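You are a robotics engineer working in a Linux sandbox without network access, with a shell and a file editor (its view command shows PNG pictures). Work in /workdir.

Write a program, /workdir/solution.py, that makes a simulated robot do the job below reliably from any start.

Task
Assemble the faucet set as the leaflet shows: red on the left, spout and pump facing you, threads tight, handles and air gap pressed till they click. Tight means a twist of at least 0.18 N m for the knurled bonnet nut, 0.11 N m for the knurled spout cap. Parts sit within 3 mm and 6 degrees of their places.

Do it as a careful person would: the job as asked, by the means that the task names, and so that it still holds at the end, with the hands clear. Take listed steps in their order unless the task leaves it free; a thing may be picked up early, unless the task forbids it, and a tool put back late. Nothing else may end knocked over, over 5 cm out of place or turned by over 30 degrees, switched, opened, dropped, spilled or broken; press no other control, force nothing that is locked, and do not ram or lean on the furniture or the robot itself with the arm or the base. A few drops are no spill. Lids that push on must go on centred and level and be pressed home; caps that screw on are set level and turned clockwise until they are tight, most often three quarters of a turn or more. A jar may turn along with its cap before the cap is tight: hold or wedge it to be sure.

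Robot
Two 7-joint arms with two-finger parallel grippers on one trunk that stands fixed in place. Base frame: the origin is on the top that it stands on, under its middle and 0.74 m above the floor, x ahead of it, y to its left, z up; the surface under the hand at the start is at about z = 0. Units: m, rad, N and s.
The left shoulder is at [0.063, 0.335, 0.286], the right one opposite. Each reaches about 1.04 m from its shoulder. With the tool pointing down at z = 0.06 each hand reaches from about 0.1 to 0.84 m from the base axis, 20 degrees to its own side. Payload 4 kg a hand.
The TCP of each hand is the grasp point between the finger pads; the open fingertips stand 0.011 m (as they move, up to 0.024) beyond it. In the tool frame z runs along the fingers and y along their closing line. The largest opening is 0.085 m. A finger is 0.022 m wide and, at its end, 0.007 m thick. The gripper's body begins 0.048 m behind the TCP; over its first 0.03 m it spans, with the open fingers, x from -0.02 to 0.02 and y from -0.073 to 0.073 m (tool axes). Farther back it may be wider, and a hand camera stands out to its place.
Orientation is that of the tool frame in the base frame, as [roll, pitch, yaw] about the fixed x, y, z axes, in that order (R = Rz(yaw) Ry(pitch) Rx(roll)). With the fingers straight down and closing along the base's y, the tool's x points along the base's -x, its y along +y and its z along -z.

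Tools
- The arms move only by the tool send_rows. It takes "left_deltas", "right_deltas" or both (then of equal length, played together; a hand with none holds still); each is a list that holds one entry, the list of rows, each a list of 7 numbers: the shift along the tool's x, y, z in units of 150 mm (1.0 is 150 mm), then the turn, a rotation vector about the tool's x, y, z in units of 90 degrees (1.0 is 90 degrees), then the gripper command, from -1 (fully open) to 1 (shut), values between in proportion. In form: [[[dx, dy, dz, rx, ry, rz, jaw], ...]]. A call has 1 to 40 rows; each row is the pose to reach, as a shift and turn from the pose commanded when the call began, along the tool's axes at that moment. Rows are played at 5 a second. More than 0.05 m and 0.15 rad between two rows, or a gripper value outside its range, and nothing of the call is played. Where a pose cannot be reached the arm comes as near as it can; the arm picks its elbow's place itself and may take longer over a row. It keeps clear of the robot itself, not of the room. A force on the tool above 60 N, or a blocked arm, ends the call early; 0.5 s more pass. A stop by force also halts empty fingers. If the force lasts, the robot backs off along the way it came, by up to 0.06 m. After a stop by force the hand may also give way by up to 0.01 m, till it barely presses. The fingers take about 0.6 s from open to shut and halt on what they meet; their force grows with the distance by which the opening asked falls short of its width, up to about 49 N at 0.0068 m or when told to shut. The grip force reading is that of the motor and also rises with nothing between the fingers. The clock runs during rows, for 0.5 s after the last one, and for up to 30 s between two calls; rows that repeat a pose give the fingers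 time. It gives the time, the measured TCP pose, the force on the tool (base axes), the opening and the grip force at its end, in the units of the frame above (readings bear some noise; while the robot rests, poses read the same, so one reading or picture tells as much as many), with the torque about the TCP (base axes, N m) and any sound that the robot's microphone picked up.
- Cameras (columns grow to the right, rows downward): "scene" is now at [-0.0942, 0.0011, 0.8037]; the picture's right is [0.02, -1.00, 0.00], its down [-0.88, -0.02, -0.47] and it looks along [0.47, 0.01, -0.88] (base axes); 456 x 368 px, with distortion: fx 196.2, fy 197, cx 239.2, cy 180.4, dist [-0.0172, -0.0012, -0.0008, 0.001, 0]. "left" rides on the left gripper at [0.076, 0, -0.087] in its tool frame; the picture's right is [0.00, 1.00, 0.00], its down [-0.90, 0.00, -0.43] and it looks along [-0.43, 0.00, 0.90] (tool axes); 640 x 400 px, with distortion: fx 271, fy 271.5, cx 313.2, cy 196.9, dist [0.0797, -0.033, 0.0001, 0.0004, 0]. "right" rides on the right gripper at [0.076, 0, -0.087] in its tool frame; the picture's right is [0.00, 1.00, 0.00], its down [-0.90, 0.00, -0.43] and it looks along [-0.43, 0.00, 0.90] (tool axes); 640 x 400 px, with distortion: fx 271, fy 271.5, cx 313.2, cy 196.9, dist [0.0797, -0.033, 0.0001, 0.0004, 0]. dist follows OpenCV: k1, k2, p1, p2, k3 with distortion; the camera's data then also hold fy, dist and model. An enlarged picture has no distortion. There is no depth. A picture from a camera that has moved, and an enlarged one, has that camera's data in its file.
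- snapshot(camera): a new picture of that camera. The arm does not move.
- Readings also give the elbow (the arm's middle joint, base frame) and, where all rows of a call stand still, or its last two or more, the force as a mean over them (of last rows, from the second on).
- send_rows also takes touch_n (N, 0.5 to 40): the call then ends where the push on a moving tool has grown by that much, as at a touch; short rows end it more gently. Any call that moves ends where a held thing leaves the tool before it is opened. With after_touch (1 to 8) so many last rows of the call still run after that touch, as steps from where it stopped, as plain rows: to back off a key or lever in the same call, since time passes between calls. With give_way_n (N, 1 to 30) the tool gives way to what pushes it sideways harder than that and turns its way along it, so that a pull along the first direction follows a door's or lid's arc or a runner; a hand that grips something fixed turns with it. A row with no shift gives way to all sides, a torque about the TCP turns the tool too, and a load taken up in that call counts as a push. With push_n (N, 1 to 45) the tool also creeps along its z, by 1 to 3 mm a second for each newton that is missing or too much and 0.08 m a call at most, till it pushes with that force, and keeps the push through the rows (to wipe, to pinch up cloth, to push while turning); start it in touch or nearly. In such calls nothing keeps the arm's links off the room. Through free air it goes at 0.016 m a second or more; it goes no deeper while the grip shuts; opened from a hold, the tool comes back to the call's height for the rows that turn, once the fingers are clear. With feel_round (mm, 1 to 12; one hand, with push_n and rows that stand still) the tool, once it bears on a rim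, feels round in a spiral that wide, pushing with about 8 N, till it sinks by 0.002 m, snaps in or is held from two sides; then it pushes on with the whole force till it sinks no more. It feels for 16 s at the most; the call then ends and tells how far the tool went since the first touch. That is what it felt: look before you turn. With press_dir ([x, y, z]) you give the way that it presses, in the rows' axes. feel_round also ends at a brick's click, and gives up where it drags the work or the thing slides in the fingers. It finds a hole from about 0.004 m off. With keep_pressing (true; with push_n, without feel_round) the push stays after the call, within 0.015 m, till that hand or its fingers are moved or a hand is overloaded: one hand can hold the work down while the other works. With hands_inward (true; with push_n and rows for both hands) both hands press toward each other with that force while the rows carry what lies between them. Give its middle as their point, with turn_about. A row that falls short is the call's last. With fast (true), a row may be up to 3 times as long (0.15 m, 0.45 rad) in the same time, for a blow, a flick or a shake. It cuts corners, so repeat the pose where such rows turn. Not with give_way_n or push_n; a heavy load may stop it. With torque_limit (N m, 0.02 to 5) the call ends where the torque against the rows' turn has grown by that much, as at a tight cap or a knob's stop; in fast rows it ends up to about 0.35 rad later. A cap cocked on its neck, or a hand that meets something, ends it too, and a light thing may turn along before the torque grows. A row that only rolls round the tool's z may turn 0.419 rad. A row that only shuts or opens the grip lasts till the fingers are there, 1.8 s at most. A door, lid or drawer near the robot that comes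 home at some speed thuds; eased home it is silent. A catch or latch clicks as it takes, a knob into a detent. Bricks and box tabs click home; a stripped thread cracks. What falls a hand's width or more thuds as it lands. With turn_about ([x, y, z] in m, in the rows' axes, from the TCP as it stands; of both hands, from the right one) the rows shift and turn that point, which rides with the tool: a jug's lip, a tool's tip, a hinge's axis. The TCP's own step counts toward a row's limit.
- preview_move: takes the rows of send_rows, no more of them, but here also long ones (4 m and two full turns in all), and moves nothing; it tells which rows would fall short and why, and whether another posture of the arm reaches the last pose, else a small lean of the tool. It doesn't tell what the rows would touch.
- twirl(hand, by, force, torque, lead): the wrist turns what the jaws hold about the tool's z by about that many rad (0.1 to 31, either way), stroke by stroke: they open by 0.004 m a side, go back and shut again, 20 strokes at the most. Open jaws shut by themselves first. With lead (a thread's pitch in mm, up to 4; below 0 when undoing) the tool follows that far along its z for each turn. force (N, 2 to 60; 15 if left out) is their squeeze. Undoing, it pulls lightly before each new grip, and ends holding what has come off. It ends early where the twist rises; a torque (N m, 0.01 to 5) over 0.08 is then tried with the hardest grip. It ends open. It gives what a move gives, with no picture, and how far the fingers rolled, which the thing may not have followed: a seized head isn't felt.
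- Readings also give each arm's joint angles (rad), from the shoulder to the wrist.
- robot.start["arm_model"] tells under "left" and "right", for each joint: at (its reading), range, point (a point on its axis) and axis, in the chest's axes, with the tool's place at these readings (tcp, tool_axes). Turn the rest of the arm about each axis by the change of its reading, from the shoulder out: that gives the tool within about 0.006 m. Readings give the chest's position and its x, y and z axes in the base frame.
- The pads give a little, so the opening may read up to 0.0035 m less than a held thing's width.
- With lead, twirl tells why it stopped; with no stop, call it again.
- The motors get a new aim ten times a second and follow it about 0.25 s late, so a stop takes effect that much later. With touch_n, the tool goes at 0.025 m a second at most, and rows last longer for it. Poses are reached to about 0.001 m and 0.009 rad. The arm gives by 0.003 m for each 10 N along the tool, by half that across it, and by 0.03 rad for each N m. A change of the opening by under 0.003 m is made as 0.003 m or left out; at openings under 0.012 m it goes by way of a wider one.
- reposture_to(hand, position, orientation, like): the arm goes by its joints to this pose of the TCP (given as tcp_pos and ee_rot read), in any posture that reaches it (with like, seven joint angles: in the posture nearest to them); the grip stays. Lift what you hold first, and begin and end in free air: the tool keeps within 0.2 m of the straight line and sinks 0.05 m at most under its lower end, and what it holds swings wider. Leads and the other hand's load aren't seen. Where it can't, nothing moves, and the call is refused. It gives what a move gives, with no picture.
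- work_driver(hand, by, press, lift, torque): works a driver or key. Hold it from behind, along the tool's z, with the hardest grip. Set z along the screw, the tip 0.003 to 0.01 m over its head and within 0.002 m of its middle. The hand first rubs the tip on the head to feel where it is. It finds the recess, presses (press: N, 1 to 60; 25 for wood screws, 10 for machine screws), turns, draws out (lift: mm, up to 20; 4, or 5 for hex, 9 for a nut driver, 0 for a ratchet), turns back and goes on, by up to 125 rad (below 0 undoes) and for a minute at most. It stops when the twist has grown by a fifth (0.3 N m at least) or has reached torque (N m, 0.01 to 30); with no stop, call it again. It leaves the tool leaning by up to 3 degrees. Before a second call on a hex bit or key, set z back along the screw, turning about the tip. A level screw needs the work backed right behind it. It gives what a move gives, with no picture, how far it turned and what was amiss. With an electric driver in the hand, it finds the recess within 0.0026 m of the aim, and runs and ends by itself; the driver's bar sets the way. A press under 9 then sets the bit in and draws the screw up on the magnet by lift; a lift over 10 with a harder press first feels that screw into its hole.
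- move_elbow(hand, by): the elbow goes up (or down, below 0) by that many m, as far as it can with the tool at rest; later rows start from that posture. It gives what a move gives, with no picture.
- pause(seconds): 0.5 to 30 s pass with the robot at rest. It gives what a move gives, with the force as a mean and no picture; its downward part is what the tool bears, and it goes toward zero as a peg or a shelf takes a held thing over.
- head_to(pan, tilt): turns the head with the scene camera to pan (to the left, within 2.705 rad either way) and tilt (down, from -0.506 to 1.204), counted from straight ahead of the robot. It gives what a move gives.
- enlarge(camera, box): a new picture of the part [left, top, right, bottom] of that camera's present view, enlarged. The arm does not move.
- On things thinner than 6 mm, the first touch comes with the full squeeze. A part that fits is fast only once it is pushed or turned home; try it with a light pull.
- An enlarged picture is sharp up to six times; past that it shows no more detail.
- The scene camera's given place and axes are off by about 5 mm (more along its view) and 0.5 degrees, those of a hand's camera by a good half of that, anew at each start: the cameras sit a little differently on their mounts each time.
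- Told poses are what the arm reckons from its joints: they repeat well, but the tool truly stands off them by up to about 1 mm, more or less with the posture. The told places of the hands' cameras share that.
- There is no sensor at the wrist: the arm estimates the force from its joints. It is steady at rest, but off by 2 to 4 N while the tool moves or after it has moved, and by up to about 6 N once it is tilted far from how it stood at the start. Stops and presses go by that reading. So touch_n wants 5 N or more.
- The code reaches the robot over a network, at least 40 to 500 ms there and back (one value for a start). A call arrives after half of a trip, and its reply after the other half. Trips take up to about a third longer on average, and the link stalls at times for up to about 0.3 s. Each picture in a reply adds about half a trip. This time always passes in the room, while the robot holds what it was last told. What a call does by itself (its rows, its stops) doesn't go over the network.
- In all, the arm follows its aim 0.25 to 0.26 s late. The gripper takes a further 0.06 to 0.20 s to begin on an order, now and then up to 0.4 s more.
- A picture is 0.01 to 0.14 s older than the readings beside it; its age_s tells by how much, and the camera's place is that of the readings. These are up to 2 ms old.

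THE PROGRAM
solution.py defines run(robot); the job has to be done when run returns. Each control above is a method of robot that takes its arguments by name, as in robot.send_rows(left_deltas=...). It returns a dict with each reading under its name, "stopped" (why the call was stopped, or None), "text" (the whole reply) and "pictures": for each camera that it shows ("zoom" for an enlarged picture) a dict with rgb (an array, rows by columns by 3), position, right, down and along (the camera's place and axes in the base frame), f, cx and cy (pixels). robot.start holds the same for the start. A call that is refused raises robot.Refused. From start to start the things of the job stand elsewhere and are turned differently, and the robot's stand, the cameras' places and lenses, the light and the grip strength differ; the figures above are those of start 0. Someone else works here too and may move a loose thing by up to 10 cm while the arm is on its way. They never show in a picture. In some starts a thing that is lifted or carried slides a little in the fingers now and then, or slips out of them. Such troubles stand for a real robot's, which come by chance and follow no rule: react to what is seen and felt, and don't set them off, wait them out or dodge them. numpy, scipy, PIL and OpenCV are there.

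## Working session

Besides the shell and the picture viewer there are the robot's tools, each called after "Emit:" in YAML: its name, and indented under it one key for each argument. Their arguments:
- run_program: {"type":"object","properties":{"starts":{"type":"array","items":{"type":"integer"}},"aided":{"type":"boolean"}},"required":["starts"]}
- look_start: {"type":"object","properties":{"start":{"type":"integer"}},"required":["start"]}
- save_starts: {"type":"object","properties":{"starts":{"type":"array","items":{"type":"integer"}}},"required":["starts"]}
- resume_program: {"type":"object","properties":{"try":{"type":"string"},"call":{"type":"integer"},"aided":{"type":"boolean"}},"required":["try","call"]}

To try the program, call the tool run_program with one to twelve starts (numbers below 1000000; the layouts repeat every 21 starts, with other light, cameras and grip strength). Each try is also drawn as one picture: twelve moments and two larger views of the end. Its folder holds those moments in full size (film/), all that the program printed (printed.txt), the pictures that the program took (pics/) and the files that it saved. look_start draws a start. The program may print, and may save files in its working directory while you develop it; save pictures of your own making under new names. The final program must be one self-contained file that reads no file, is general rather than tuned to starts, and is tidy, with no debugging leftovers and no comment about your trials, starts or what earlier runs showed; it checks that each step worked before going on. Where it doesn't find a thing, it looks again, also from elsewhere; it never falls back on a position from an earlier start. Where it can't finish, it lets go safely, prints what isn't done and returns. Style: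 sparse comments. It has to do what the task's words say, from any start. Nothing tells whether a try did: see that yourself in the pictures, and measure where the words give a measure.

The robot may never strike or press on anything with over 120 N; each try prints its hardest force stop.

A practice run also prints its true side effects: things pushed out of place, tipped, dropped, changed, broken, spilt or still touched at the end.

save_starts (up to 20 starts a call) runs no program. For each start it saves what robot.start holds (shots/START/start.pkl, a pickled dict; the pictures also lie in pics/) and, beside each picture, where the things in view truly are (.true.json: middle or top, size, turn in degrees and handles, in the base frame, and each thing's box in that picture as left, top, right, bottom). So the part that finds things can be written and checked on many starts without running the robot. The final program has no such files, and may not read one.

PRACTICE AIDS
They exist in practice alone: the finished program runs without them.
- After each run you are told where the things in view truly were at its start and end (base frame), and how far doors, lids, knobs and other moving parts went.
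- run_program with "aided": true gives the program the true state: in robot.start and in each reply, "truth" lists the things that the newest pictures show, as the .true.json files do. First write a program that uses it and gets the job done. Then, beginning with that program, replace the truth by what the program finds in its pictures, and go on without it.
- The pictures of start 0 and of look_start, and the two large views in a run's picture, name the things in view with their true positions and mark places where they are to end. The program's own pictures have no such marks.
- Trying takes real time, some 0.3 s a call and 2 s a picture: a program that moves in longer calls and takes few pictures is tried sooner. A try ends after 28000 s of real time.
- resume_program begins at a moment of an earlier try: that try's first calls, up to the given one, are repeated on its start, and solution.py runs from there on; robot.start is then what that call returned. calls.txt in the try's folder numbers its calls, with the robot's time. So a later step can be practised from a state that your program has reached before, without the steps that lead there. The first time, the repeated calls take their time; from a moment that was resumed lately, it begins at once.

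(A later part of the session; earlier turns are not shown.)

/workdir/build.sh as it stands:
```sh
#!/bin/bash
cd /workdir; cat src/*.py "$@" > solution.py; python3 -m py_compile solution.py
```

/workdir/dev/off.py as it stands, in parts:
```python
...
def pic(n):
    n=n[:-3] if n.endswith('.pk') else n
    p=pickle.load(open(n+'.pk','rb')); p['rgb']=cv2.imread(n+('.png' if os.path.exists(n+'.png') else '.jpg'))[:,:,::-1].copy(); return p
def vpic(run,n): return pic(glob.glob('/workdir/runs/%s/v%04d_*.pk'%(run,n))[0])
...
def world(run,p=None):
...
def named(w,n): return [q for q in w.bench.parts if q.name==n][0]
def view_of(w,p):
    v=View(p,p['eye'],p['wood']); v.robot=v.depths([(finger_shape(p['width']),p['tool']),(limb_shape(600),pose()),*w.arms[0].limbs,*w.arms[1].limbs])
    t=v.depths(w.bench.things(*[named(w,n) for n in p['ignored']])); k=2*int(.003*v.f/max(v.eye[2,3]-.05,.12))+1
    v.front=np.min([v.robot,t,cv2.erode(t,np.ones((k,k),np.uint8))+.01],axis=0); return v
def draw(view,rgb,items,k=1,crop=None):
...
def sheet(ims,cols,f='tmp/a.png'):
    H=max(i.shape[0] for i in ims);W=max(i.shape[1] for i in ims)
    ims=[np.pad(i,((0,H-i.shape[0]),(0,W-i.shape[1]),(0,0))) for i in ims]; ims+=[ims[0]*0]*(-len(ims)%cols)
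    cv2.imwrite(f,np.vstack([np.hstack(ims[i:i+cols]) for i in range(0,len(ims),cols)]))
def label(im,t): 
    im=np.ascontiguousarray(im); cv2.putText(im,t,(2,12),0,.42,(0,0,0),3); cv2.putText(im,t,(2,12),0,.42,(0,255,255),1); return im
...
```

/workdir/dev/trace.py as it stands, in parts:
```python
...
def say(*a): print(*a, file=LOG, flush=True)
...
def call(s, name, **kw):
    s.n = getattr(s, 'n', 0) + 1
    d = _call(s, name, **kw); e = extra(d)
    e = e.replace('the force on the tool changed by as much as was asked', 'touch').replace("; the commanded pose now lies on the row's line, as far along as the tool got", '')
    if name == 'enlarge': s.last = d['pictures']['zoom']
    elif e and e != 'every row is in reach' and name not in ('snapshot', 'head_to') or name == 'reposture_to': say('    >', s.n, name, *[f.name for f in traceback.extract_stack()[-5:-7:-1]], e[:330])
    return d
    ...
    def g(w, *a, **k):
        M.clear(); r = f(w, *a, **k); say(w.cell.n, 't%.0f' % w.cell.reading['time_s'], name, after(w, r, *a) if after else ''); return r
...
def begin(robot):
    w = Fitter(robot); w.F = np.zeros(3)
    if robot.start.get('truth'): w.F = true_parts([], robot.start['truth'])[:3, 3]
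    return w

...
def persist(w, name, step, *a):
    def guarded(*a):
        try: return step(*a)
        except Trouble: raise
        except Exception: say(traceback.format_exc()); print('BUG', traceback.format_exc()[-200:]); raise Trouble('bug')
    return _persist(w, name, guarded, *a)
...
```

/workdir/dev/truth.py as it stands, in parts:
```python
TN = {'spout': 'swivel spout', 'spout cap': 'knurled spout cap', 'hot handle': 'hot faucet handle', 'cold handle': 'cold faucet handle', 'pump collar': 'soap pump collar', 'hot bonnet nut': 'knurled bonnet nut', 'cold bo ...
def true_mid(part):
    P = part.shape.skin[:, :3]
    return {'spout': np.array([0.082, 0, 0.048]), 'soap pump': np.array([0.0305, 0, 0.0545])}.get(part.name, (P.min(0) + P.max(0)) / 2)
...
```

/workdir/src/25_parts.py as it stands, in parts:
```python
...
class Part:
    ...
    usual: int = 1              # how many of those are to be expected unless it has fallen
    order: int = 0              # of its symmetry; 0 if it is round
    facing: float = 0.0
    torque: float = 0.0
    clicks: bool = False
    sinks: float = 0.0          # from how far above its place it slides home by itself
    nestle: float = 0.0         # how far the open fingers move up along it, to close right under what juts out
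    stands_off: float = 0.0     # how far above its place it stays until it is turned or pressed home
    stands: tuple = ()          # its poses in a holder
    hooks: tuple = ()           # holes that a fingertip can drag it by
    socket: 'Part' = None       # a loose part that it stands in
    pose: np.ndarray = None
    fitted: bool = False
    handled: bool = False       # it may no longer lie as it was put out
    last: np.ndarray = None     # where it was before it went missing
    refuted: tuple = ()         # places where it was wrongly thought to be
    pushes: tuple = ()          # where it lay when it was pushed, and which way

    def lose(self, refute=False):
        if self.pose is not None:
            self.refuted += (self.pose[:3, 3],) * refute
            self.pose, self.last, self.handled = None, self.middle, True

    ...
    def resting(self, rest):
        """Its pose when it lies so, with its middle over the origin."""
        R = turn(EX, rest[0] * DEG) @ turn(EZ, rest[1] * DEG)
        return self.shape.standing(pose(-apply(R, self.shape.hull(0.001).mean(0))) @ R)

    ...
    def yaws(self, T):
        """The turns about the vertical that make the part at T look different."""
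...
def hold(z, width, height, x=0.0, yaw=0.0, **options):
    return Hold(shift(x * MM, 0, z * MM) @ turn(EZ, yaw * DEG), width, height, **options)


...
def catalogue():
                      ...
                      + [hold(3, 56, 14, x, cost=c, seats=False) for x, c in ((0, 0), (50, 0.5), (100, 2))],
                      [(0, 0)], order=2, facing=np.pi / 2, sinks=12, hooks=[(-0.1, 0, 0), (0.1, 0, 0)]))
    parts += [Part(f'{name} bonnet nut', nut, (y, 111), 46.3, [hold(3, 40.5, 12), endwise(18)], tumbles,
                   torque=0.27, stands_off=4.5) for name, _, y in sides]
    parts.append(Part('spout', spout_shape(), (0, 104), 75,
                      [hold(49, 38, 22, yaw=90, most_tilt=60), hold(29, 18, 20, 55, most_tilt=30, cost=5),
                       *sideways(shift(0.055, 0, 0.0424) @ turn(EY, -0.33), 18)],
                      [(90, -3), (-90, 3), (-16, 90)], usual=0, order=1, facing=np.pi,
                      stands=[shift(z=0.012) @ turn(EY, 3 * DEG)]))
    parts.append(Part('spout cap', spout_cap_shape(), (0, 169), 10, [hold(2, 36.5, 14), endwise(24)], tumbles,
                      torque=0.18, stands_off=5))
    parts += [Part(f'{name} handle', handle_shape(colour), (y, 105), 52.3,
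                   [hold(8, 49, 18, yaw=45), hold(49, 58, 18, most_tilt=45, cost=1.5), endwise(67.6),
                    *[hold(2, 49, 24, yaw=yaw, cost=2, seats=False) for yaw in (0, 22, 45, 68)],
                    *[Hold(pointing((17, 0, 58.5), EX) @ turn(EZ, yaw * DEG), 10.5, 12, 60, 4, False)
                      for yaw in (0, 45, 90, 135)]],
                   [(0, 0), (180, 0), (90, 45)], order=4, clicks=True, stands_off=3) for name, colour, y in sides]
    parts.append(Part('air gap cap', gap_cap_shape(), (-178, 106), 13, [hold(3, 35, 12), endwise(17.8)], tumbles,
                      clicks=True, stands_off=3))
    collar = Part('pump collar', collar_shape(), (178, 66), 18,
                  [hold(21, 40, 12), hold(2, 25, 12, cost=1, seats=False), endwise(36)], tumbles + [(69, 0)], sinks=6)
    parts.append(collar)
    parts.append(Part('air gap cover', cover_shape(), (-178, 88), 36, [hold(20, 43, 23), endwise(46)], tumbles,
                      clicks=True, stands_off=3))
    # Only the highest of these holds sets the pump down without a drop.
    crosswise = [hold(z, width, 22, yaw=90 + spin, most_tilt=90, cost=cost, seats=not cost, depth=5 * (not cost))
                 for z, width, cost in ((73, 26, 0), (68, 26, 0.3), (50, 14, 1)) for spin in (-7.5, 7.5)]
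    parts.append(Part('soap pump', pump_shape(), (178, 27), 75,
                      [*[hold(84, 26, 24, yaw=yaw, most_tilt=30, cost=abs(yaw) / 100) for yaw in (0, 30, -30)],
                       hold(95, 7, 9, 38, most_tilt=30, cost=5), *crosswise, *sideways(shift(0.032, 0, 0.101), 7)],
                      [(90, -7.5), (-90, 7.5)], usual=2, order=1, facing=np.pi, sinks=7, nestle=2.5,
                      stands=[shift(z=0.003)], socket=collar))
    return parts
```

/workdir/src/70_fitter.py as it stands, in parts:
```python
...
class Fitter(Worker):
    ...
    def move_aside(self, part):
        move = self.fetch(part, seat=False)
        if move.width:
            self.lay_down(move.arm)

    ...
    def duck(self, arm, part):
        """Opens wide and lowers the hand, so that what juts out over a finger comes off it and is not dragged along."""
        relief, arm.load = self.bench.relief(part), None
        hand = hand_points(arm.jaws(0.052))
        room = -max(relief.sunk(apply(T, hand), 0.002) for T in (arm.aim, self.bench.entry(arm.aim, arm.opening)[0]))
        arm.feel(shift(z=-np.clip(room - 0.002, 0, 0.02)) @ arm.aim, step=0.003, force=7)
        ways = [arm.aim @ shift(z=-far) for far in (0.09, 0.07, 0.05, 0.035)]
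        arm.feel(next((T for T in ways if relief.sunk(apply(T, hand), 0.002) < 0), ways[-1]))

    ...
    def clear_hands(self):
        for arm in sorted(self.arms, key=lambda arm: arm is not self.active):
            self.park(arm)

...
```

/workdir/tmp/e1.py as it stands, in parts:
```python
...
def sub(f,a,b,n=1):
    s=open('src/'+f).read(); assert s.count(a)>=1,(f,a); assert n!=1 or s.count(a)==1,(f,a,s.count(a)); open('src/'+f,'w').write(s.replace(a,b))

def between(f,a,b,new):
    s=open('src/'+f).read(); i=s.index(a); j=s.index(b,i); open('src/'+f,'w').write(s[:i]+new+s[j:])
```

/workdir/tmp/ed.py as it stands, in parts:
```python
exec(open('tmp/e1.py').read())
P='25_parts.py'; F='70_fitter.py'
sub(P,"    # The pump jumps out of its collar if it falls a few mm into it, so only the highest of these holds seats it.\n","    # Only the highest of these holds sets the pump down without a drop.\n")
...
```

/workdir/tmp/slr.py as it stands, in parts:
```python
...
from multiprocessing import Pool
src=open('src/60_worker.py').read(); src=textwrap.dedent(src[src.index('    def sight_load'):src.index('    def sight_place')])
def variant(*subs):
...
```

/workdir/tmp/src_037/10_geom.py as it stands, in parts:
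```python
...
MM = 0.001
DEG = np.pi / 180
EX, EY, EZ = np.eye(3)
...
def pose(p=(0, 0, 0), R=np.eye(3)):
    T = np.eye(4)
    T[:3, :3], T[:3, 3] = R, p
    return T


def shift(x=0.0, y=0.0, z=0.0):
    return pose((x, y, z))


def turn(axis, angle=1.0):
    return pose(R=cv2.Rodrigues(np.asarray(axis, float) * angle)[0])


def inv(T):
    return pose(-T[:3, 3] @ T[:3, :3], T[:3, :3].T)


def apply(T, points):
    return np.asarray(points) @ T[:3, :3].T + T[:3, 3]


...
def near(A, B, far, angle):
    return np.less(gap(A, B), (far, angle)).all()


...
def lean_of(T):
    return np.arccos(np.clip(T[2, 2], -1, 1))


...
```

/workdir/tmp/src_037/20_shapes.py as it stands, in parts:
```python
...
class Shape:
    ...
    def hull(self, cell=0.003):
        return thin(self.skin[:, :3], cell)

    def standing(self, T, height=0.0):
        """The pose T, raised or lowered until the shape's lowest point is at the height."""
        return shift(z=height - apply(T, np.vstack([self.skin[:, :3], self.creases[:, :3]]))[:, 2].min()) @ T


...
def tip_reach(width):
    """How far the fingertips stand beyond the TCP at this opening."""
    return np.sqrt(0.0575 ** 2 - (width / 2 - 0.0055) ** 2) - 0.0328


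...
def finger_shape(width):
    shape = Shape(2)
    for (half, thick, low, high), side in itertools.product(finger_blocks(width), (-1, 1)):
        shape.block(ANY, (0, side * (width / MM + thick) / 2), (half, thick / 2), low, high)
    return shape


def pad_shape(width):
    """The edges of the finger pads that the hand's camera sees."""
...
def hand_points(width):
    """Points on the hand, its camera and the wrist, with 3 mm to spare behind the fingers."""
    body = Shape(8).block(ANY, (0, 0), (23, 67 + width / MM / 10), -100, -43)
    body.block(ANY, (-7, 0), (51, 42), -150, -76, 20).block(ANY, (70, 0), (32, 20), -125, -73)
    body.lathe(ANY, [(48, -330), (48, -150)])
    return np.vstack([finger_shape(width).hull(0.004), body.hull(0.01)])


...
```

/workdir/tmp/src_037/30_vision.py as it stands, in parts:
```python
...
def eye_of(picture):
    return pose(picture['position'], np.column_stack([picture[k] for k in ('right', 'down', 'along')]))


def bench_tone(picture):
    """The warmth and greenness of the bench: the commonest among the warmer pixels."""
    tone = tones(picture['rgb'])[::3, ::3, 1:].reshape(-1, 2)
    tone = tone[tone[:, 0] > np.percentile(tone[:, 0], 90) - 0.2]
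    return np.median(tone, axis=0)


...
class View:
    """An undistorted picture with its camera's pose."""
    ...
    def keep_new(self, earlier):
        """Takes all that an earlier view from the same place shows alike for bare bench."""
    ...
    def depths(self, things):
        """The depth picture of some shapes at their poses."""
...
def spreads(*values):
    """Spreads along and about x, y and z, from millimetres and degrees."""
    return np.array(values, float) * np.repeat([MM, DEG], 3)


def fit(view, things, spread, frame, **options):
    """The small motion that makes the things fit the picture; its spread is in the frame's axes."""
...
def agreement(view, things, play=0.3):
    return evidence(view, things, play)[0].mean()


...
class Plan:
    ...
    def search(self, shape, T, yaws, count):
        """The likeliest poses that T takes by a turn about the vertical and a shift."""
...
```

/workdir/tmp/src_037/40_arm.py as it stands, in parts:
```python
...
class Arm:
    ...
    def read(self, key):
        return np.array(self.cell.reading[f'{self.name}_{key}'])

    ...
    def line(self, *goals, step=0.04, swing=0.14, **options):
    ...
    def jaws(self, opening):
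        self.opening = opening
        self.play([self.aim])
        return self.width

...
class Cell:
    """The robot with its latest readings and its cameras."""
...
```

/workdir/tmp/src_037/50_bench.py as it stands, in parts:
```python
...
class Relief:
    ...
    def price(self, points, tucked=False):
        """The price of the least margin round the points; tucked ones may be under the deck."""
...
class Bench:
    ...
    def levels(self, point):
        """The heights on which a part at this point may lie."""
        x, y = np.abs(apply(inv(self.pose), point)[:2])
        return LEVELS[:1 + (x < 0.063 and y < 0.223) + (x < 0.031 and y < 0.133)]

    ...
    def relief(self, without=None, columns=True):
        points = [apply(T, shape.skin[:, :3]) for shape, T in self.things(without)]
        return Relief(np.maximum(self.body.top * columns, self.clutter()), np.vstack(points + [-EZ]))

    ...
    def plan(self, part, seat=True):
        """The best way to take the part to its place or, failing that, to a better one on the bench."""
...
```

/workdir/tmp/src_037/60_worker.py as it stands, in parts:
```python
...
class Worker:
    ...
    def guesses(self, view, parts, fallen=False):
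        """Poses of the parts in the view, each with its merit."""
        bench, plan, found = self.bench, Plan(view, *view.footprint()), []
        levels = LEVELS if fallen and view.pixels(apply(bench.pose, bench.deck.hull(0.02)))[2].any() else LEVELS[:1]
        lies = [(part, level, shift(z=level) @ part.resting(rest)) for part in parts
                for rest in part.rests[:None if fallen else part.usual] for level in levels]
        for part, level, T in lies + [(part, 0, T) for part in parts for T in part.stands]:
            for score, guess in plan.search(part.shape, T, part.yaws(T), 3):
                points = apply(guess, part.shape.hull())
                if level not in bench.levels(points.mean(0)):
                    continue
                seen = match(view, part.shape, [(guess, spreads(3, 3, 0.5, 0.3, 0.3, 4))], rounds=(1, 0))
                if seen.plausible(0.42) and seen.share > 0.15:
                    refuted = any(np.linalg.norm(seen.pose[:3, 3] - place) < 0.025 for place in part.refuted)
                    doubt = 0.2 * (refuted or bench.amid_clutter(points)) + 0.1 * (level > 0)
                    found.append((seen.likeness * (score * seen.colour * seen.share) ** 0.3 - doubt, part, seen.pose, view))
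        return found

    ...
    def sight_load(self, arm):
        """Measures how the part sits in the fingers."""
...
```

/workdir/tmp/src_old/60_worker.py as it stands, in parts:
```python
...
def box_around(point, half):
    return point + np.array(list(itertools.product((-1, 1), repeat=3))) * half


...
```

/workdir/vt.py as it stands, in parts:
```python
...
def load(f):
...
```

```bash
cd /workdir; cat > tmp/ed1.py <<'EOF'
exec(open('tmp/e1.py').read())
sub('70_fitter.py', """        relief, arm.load = self.bench.relief(part), None
        hand = hand_points(arm.jaws(0.052))
""", """        relief, arm.load = self.bench.relief(part), None
        if part.sinks:
            # With its load eased, the arm does not spring down as the fingers open.
            arm.line(shift(z=0.001) @ arm.pose)
        hand = hand_points(arm.jaws(0.052))
""")
sub('25_parts.py', """    crosswise = [hold(z, width, 22, yaw=90 + spin, most_tilt=90, cost=cost, seats=not cost, depth=5 * (not cost))
                 for z, width, cost in ((73, 26, 0), (68, 26, 0.3), (50, 14, 1)) for spin in (-7.5, 7.5)]
""", """    crosswise = [hold(z, width, 22, yaw=90 + spin, most_tilt=tilt, cost=cost, seats=not cost, depth=5 * (not cost))
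                 for z, width, tilt, cost in ((73, 26, 90, 0), (68, 26, 90, 0.3), (50, 14, 150, 1)) for spin in (-7.5, 7.5)]
""")
sub('25_parts.py', "[(90, -7.5), (-90, 7.5)], usual=2", "[(90, -7.5), (-90, 7.5), (180, 0)], usual=2")
EOF
python3 tmp/ed1.py
cat > tmp/q1.py <<'EOF'
exec(open('dev/off.py').read())
run='041_start165'
fs=sorted(glob.glob('runs/%s/v*.pk'%run)); print([os.path.basename(f) for f in fs[-40:]])
p=pic(fs[-1]); print([t for t in p['truth'] if 'pump' in t['name']])
w=world(run,p); pump=named(w,'soap pump')
print(len(pump.grips), sorted({round(np.arccos(-g.tool[2,2])/DEG) for g in pump.grips if abs(g.width-.014)<1e-4}))
EOF
python3 tmp/q1.py
```

```text
['v1499_confirm.pk', 'v1503_revisits.pk', 'v1504_revisits.pk', 'v1512_revisits.pk', 'v1513_revisits.pk', 'v1520_revisits.pk', 'v1521_revisits.pk', 'v1528_revisits.pk', 'v1529_revisits.pk', 'v1533_confirm.pk', 'v1542_revisits.pk', 'v1543_revisits.pk', 'v1550_revisits.pk', 'v1551_revisits.pk', 'v1558_revisits.pk', 'v1559_revisits.pk', 'v1566_revisits.pk', 'v1567_revisits.pk', 'v1574_confirm.pk', 'v1578_revisits.pk', 'v1579_revisits.pk', 'v1586_revisits.pk', 'v1587_revisits.pk', 'v1594_revisits.pk', 'v1595_revisits.pk', 'v1602_revisits.pk', 'v1603_revisits.pk', 'v1610_confirm.pk', 'v1611_spot.pk', 'v1617_sight_leaning.pk', 'v1621_inspect.pk', 'v1625_revisits.pk', 'v1626_revisits.pk', 'v1634_revisits.pk', 'v1635_revisits.pk', 'v1642_revisits.pk', 'v1643_revisits.pk', 'v1650_revisits.pk', 'v1651_revisits.pk', 'v1655_confirm.pk']
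[{'name': 'soap pump collar', 'centre': [0.316, 0.377, 0.084], 'size': [0.04, 0.038, 0.036], 'yaw': 109.0, 'tilt': 0, 'foot_top_z': [0.066, 0.102]}, {'name': 'soap pump', 'centre': [0.464, 0.317, 0.055], 'size': [0.026, 0.087, 0.109], 'yaw': -164.0, 'tilt': 180, 'foot_top_z': [0.0, 0.109]}]
144 [90, 105, 120, 135, 150]
```

```bash
cd /workdir; cat > tmp/q1.py <<'EOF'
exec(open('dev/off.py').read())
run='041_start165'
fs=sorted(glob.glob('runs/%s/v*.pk'%run))
sv=[pic(f) for f in fs if 'survey' in f]
ims=[]
for n in (1503,1504,1512,1513,1520,1521,1528,1529):
    p=vpic(run,n); w=world(run,p); pump=named(w,'soap pump'); pump.pose=None; pump.refuted=()
    e=min(sv,key=lambda q:np.linalg.norm(q['eye']-p['eye'])+abs(q['cx']-p['cx'])/1e3+abs(q['cy']-p['cy'])/1e3)
    we=world(run,e); ev=view_of(we,e)
    v=view_of(w,p); v.keep_new(ev); t=time.time()
    g=sorted(w.guesses(v,[pump],True),key=lambda g:-g[0])
    print(n,'%.1fs'%(time.time()-t),[(round(m,2),(T[:3,3]/MM).round().tolist(),round(lean_of(T)/DEG)) for m,_,T,_ in g[:3]])
    ims.append(label(draw(v,p['rgb'],[(pump.shape,g[0][2])]) if g else p['rgb'][:,:,::-1].copy(),str(n)))
sheet(ims,2)
EOF
python3 tmp/q1.py
```

```text
1503 3.4s [(np.float64(0.71), [454.0, 345.0, 109.0], 180), (np.float64(0.6), [433.0, 346.0, 3.0], 0), (np.float64(0.4), [547.0, 374.0, 13.0], 90)]
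1504 3.3s [(np.float64(0.75), [454.0, 345.0, 109.0], 180), (np.float64(0.55), [434.0, 346.0, 3.0], 0), (np.float64(0.42), [339.0, 273.0, 213.0], 180)]
1512 4.9s [(np.float64(0.53), [340.0, 238.0, 3.0], 0), (np.float64(0.52), [341.0, 221.0, 3.0], 0), (np.float64(0.45), [340.0, 178.0, 3.0], 0)]
1513 4.8s [(np.float64(0.44), [286.0, 182.0, 3.0], 0), (np.float64(0.38), [342.0, 192.0, 3.0], 0), (np.float64(0.34), [339.0, 179.0, 213.0], 180)]
1520 1.6s []
1521 5.0s []
1528 1.1s [(np.float64(0.28), [519.0, -357.0, 109.0], 180), (np.float64(0.23), [503.0, -359.0, 109.0], 180)]
1529 0.9s []
```

View /workdir/tmp/a.png

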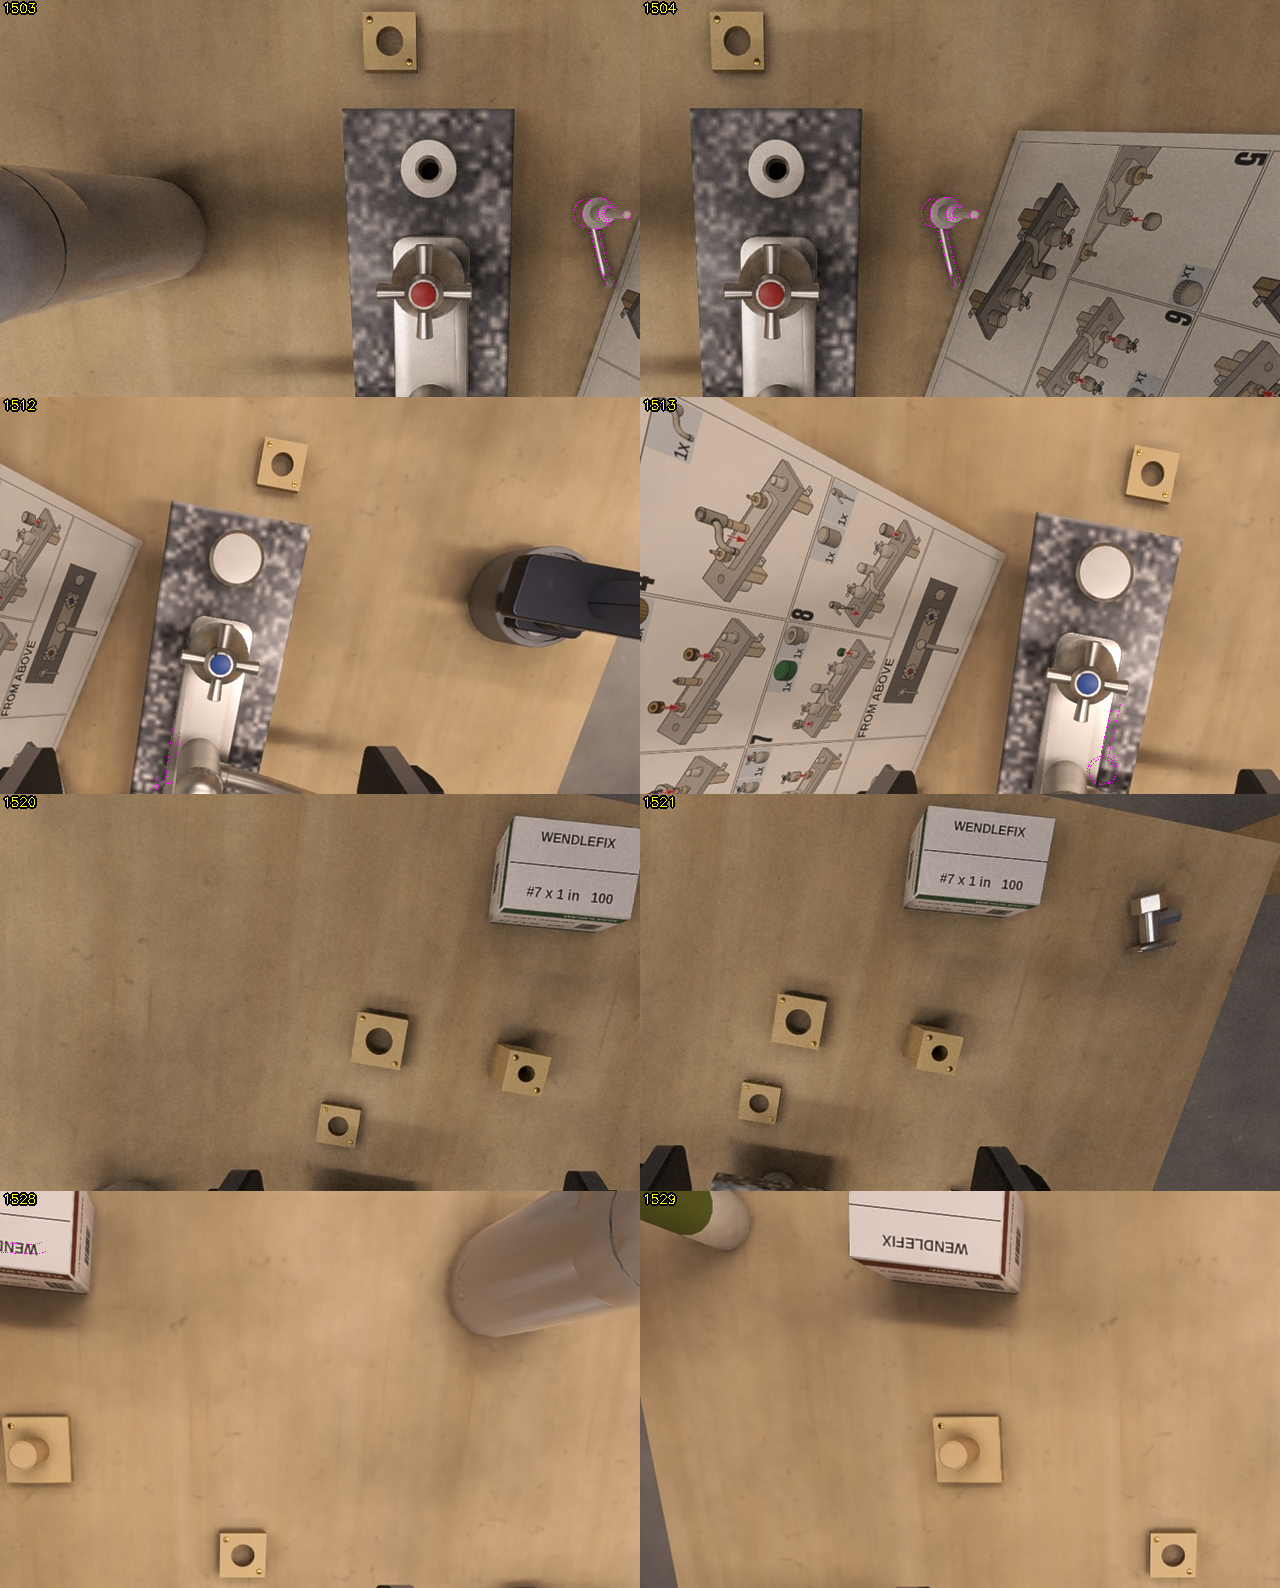

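```bash
cd /workdir; cat > tmp/ed2.py <<'EOF'
exec(open('tmp/e1.py').read())
sub('25_parts.py', "    stands: tuple = ()          # its poses in a holder\n", "    holder: np.ndarray = None   # its pose, but for a turn, in its holder beside the deck\n")
sub('25_parts.py', "stands=[shift(z=0.012) @ turn(EY, 3 * DEG)]", "holder=shift(0.155, -0.385, 0.012) @ turn(EY, 3 * DEG)")
sub('25_parts.py', "stands=[shift(z=0.003)]", "holder=shift(0.135, 0.385, 0.003)")
sub('60_worker.py', """        for part, level, T in lies + [(part, 0, T) for part in parts for T in part.stands]:
            for score, guess in plan.search(part.shape, T, part.yaws(T), 3):
                points = apply(guess, part.shape.hull())
                if level not in bench.levels(points.mean(0)):
                    continue
""", """        stands = [(part, None, shift(*-part.holder[:2, 3]) @ part.holder) for part in parts if part.holder is not None]
        for part, level, T in lies + stands:
            for score, guess in plan.search(part.shape, T, part.yaws(T), 3):
                points = apply(guess, part.shape.hull())
                if not (near(guess, bench.pose @ part.holder, 0.03, np.inf) if level is None
                        else level in bench.levels(points.mean(0))):
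                    continue
""")
sub('60_worker.py', "+ 0.1 * (level > 0)", "+ 0.1 * bool(level)")
EOF
python3 tmp/ed2.py; grep -n "stands\b" src/*.py dev/*.py | grep -v stands_off; cat tmp/s5.py; python3 tmp/s5.py 2 040_start163 095 099 112 132
python3 - <<'EOF'
import json,glob
for k in range(21):
    f=glob.glob('/workdir/shots/%d/pics/*scene*.true.json'%k)[0]; d=json.load(open(f)); th=d if isinstance(d,list) else d.get('things',d)
    sp=[t for t in th if t['name']=='swivel spout'][0]; pu=[t for t in th if t['name']=='soap pump'][0]
    print(k, sp['centre'], sp['tilt'], sp['yaw'], pu['centre'], pu['tilt'], pu['yaw'])
EOF
```

```text
src/25_parts.py:52:    socket: 'Part' = None       # a loose part that it stands in
src/60_worker.py:14:        """The arcs, lifted over whatever stands in their way; first those that keep low and off the robot's columns."""
src/60_worker.py:157:        stands = [(part, None, shift(*-part.holder[:2, 3]) @ part.holder) for part in parts if part.holder is not None]
src/60_worker.py:158:        for part, level, T in lies + stands:
src/60_worker.py:297:        """The part's pose if it stands in its socket and the two lean in their hole, else None."""
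src/70_fitter.py:309:        """Swivels the part until it stands as in the leaflet; tells whether that was needed."""
import sys, cv2, numpy as np, glob, os
exec(open('dev/off.py').read())
ims=[]
for a in sys.argv[2:]:
    if '_start' in a: run=a; continue
    f='runs/%s/pics/%03d_zoom.png'%(run,int(a))
    ims.append(label(cv2.resize(cv2.imread(f),(480,300),interpolation=cv2.INTER_AREA),run[4:]+' '+a))
sheet(ims,int(sys.argv[1]))
0 [0.436, -0.335, 0.056] 3 -90.0 [0.494, 0.234, 0.009] 90 -170.0
1 [0.436, -0.385, 0.056] 3 -90.0 [0.47, 0.385, 0.058] 0 -90.0
2 [0.436, -0.485, 0.056] 3 -90.0 [0.475, 0.292, 0.009] 90 126.0
3 [0.436, -0.335, 0.056] 3 -90.0 [0.47, 0.435, 0.058] 0 -90.0
4 [0.436, -0.385, 0.056] 3 -90.0 [0.47, 0.385, 0.058] 0 -90.0
5 [0.436, -0.485, 0.056] 3 -90.0 [0.502, 0.11, 0.009] 90 -91.0
6 [0.436, -0.335, 0.056] 3 -90.0 [0.505, 0.487, 0.009] 90 64.0
7 [0.386, -0.435, 0.056] 3 -90.0 [0.462, 0.389, 0.009] 90 158.0
8 [0.436, -0.185, 0.056] 3 -90.0 [0.722, 0.71, 0.009] 90 -78.0
9 [0.436, -0.335, 0.056] 3 -90.0 [0.512, 0.489, 0.009] 90 153.0
10 [0.436, -0.385, 0.056] 3 -90.0 [0.479, 0.538, 0.009] 90 -90.0
11 [0.436, -0.385, 0.056] 3 -90.0 [0.51, 0.357, 0.009] 90 13.0
12 [0.436, -0.385, 0.056] 3 -90.0 [0.47, 0.385, 0.058] 0 -90.0
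13 [0.436, -0.385, 0.056] 3 -90.0 [0.486, 0.417, 0.009] 90 -154.0
14 [0.386, -0.185, 0.056] 3 -90.0 [0.463, 0.516, 0.009] 90 92.0
15 [0.436, -0.585, 0.056] 3 -90.0 [0.483, 0.241, 0.009] 90 91.0
16 [0.436, -0.285, 0.056] 3 -90.0 [0.494, 0.456, 0.009] 90 -54.0
17 [0.386, -0.435, 0.056] 3 -90.0 [0.463, 0.361, 0.009] 90 108.0
18 [0.386, -0.185, 0.056] 3 -90.0 [0.444, 0.67, 0.009] 90 -6.0
19 [0.436, -0.485, 0.056] 3 -90.0 [0.509, 0.355, 0.009] 90 173.0
20 [0.436, -0.335, 0.056] 3 -90.0 [0.48, 0.445, 0.009] 90 -113.0
```

View /workdir/tmp/a.png

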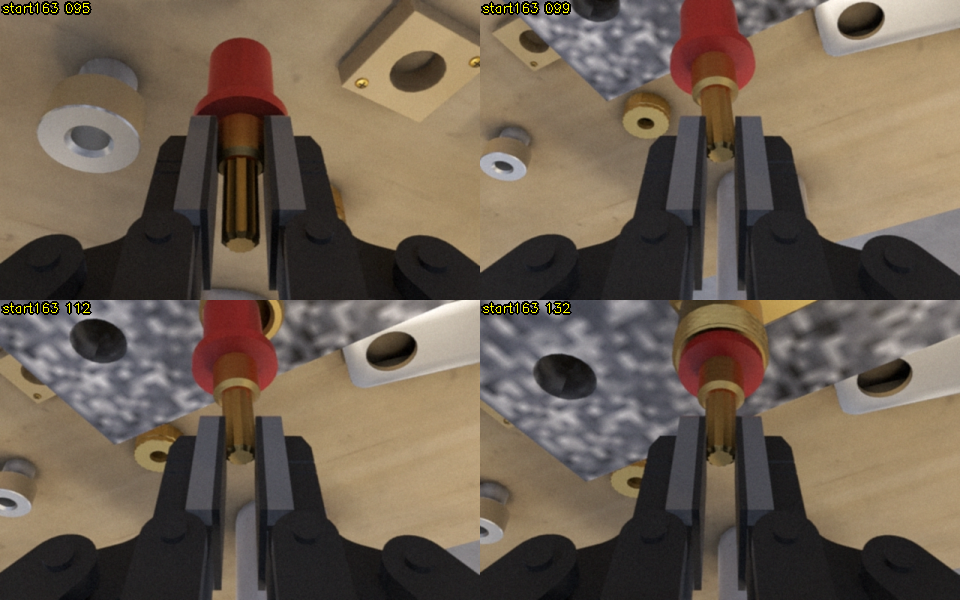

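```bash
cd /workdir; cp -r src tmp/src_043b; cat > tmp/ed3.py <<'EOF'
exec(open('tmp/e1.py').read())
between('60_worker.py', "    def sight_load(self, arm):", "        if seen.edge < 0.4 or seen.colour < 0.1:", '''    def sight_load(self, arm):
        """Measures how the part sits in the fingers."""
        def look(T):
            points = apply(inv(tool) @ T, part.shape.hull(0.008))
            return self.look(arm, apply(tool, box_around(points[np.abs(points[:, 0]) < 0.08], 0.008)), part)

        def fills_grip(T):
            x, y, z = apply(inv(tool) @ T, part.shape.hull(0.0015)).T
            gripped = y[(np.abs(x) < 0.011) & (z < tip_reach(arm.width) - 0.002)]
            return len(gripped) and abs(np.ptp(gripped) - arm.width) < 0.004

        part, tool, fresh = arm.load, arm.pose, arm.shown is None
        frame, spread = tool @ shift(z=0.008), spreads(1.5, 0.5, 2, 0.5, 3, 0.5)
        before = arm.held if fresh else arm.shown
        start = tool @ before
        trials = [(start, spreads(1.5, 0.7, 1.5, 0.4, 1, 0.7) if fresh else spread / 30), (start, spread)]
        trials += [(frame @ turn(EY, tilt * DEG) @ inv(frame) @ start, 2.5 * spread) for tilt in (0, 15, -15, 35, -35)]
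        trials += [(T, 2.5 * spread) for down in (10, 18, 26) if fills_grip(T := shift(z=-down * MM) @ start)]
        seen = match(look(tool @ arm.held), part.shape, trials, frame, 0.08)
        if seen.share < 0.15:
            return
        changed = fresh or seen.trial > 0
        if seen.trial > 1:
            seen = match(look(seen.pose), part.shape, [(seen.pose, spread)], frame)
            changed = seen.weight > 3
''')
EOF
python3 tmp/ed3.py
cat > tmp/q2.py <<'EOF'
exec(open('dev/off.py').read())
run='040_start163'
def P(n):
    f='runs/%s/pics/%03d_zoom'%(run,n); p=json.load(open(f+'.json')); p={k:np.array(v) if isinstance(v,list) else v for k,v in p.items()}; p['rgb']=cv2.imread(f+'.png')[:,:,::-1].copy(); return p
w=world(run); arm=w.arms[0]; part=named(w,'hot cartridge')
p=P(95); print({k:v for k,v in p.items() if k!='rgb'})
wood=bench_tone(p)
mount=arm.camera
def V(p,width):
    tool=eye_of(p)@inv(mount); v=View(p,tool@arm.camera,wood); v.front=v.robot=v.depths([(finger_shape(width),tool)]); return v,tool
v,tool=V(p,.014); v.front=v.depths([]); pads=pad_shape(.014)
frame,spread=pose(tool[:3,3],v.eye[:3,:3]),spreads(2,2,3,.25,.25,.25)
T=fit(v,[(pads,tool)],spread,frame,rounds=(1,.4,.15,0,0))@tool; print(agreement(v,[(pads,T)],0)); arm.camera=inv(T)@v.eye
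Arm.pose=property(lambda a:CUR[1]); Arm.width=property(lambda a:CUR[2])
w.look=lambda *a:CUR[0]
ims=[]
g=min([g for g in part.grips if abs(g.width-.014)<1e-4],key=lambda g:np.linalg.norm((tool@inv(g.tool))[:3,2]-EZ))
arm.load,arm.held,arm.shown=part,inv(g.tool),None
_m=match
def match(*a,**k):
    r=_m(*a,**k); print('   ',len(a[2]),r.trial,'%.2f %.2f %.2f w%.1f'%(r.edge,r.colour,r.share,r.weight)); return r
for n,wd in ((95,.014),(99,.009),(112,.009),(132,.009)):
    p=P(n); CUR=(*V(p,wd),wd); w.sight_load(arm); print(n,arm.held[:3,3]/MM,lean_of(part.pose)/DEG)
    ims.append(draw(CUR[0],p['rgb'],[(part.shape,CUR[1]@arm.shown)]))
sheet(ims,2)
EOF
python3 tmp/q2.py
```

```text
{'position': array([0.41, 0.51, 0.16]), 'right': array([ 0.5 , -0.86,  0.  ]), 'down': array([-0.66, -0.38,  0.65]), 'along': array([-0.56, -0.33, -0.76]), 'f': 642.4, 'cx': 322.8, 'cy': 82.5, 'age_s': 0.052}
0.5257064707928959
    7 0 0.99 1.00 0.80 w7.6
95 [10.82 -0.26 57.19] 0.7081532513264238
    10 8 0.97 1.00 0.91 w6.9
    1 0 0.97 1.00 0.90 w7.1
99 [21.84 -4.94 76.36] 4.70800563125147
    7 1 0.96 1.00 0.90 w6.9
112 [22.22 -4.04 75.53] 3.8421435685233662
    7 2 0.90 0.64 0.93 w6.3
    1 0 0.91 0.63 0.93 w6.3
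132 [19.97 -0.83 75.92] 0.7537582705635988
```

View /workdir/tmp/a.png

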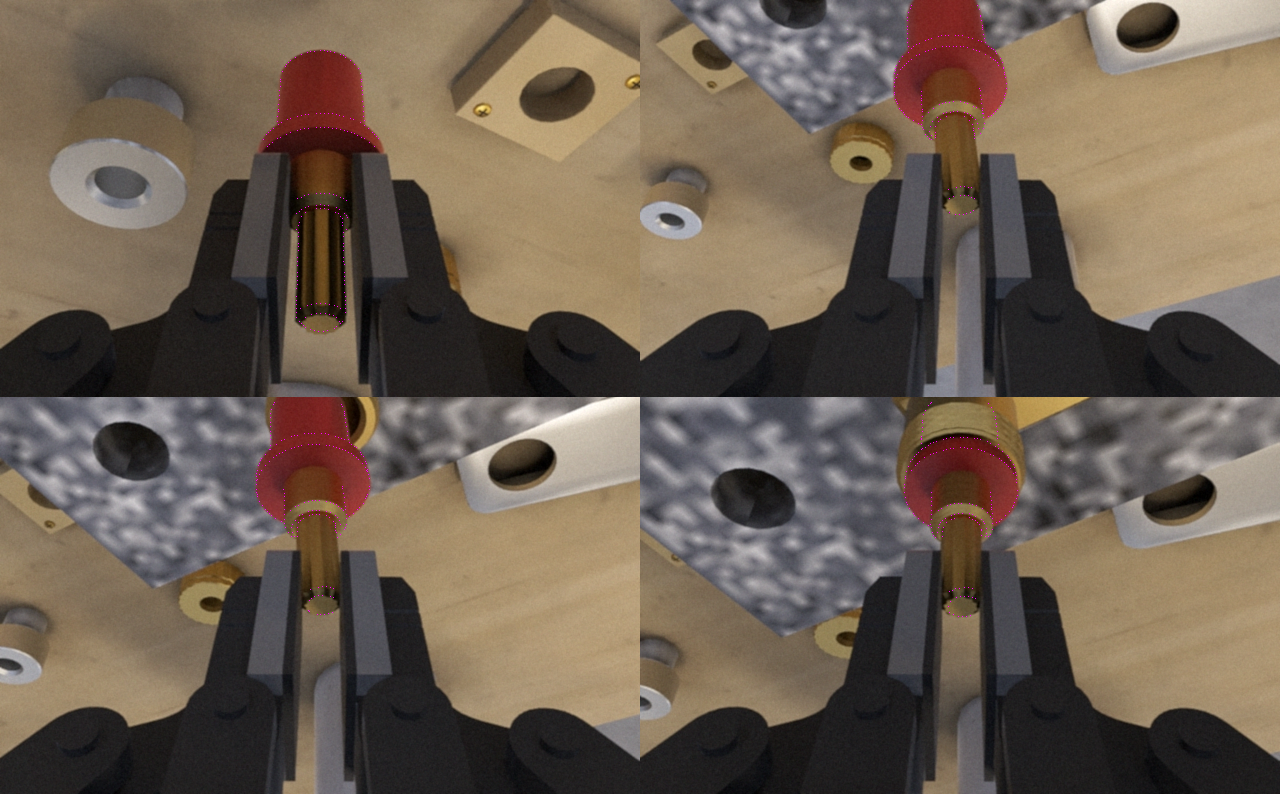

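```bash
cd /workdir; nproc; cat > tmp/q3.py <<'EOF'
import os; os.environ['OMP_NUM_THREADS']='1'
exec(open('dev/off.py').read())
from multiprocessing import Pool
Arm.pose=property(lambda a:CUR[1] if CUR else pose(a.read('tcp_pos'), Rotation.from_euler('xyz', a.read('ee_rot')).as_matrix())); Arm.width=property(lambda a:CUR[2] if CUR else .085)
CUR=None; _m=match; R=[]
def match(*a,**k):
    r=_m(*a,**k); R.append((len(a[2]),r)); return r
def one(f):
    global CUR
    run=f.split('/')[1]; p=pic(f); CUR=None; w=world(run,p); arm=[a for a in w.arms if a.name==p['cam']][0]; part=named(w,p['load'])
    v=view_of(w,p); CUR=(v,p['tool'],p['width']); w.look=lambda *a:v
    arm.camera=inv(p['tool'])@p['eye']; arm.load,arm.held,arm.shown=part,p['held'],p['shown']; R.clear()
    try: w.sight_load(arm)
    except Trouble: return f,part.name,R[0][0],R[0][1].trial,None
    t=[t for t in p['truth'] if t['name']==TN.get(part.name,part.name)]
    c=apply(part.pose,true_mid(part)); e=min([np.linalg.norm(c-x['centre']) for x in t],default=0)
    return f,part.name,R[0][0],R[0][1].trial,e/MM
fs=sorted(glob.glob('runs/03[7]_*/v*sight_load.pk')+glob.glob('runs/041_*/v*sight_load.pk')); print(len(fs))
with Pool(os.cpu_count()) as P: res=P.map(one,fs,8)
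print('with slid trials',sum(r[2]>7 for r in res))
for r in res:
    if r[3]>6 or r[4] is None or r[4]>6: print(r)
EOF
timeout 570 python3 tmp/q3.py
```

```text
2
1013
with slid trials 703
('runs/037_start146/v0146_sight_load.pk', 'deck plate', 8, 7, np.float64(0.5849256238318272))
('runs/037_start154/v0616_sight_load.pk', 'soap pump', 9, 6, np.float64(12.660116021832474))
```

```bash
cd /workdir; cat > dev/t8.py <<'EOF'
import random
class Late(BaseException): pass
_c2 = Cell.call
def _timed(s, name, **kw):
    if s.reading['time_s'] > 2200: raise Late()
    return _c2(s, name, **kw)
Cell.call = _timed
def brief(w):
    th = w.cell.call('snapshot', camera='scene').get('truth') or []
    return [(t['name'][5:], np.round(np.array(t['centre']) - w.F, 3).tolist(), t['yaw'], t['tilt']) for t in th if 'pump' in t['name']]
def run(robot):
    w = begin(robot); named = {p.name: p for p in w.bench.parts}; pump, collar = named['soap pump'], named['pump collar']
    rng = random.Random(int(time.time() * 1e6)); out = []
    def upended(part, relief, held=None):
        room = w.bench.room(relief, 0); found = []
        spots = w.bench.grid[(room > 0.045) & (room < 0.09)]
        for i in picks:
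            for yaw in np.arange(0, 2 * np.pi, np.pi / 4):
                goal = part.shape.standing(pose(spots[int(i * len(spots))].astype(float)) @ turn(EZ, yaw) @ part.resting((180, 0)))
                if relief.price(apply(goal, part.shape.hull(0.008)) + EZ * 0.003) < 1: found.append((0, goal))
        return found
    try:
        w.persist('start', w.clear_hands); w.persist('survey', w.survey); w.persist('collar', w.install, collar)
        picks = [rng.random() for _ in range(5)]
        def upend():
            w.bench.layings = upended
            try:
                for _ in range(4):
                    if pump.pose is not None and lean_of(pump.pose) > 2.8: return
                    w.move_aside(pump)
            finally: del w.bench.layings
        w.persist('upend', upend)
        w.clear_hands(); say('UPENDED', brief(w)); print('upended', brief(w)[-1:], round(w.cell.reading['time_s']))
        pump.lose(); w.persist('pump', w.install, pump); w.clear_hands(); print('end', brief(w))
    except Late: print('LATE')
    except Exception: say(traceback.format_exc()); print(traceback.format_exc()[-300:])
    finally: print('sim %.0f' % w.cell.reading['time_s'])
EOF
./build.sh dev/truth.py dev/trace.py dev/t8.py
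```

```text
(no output)
```

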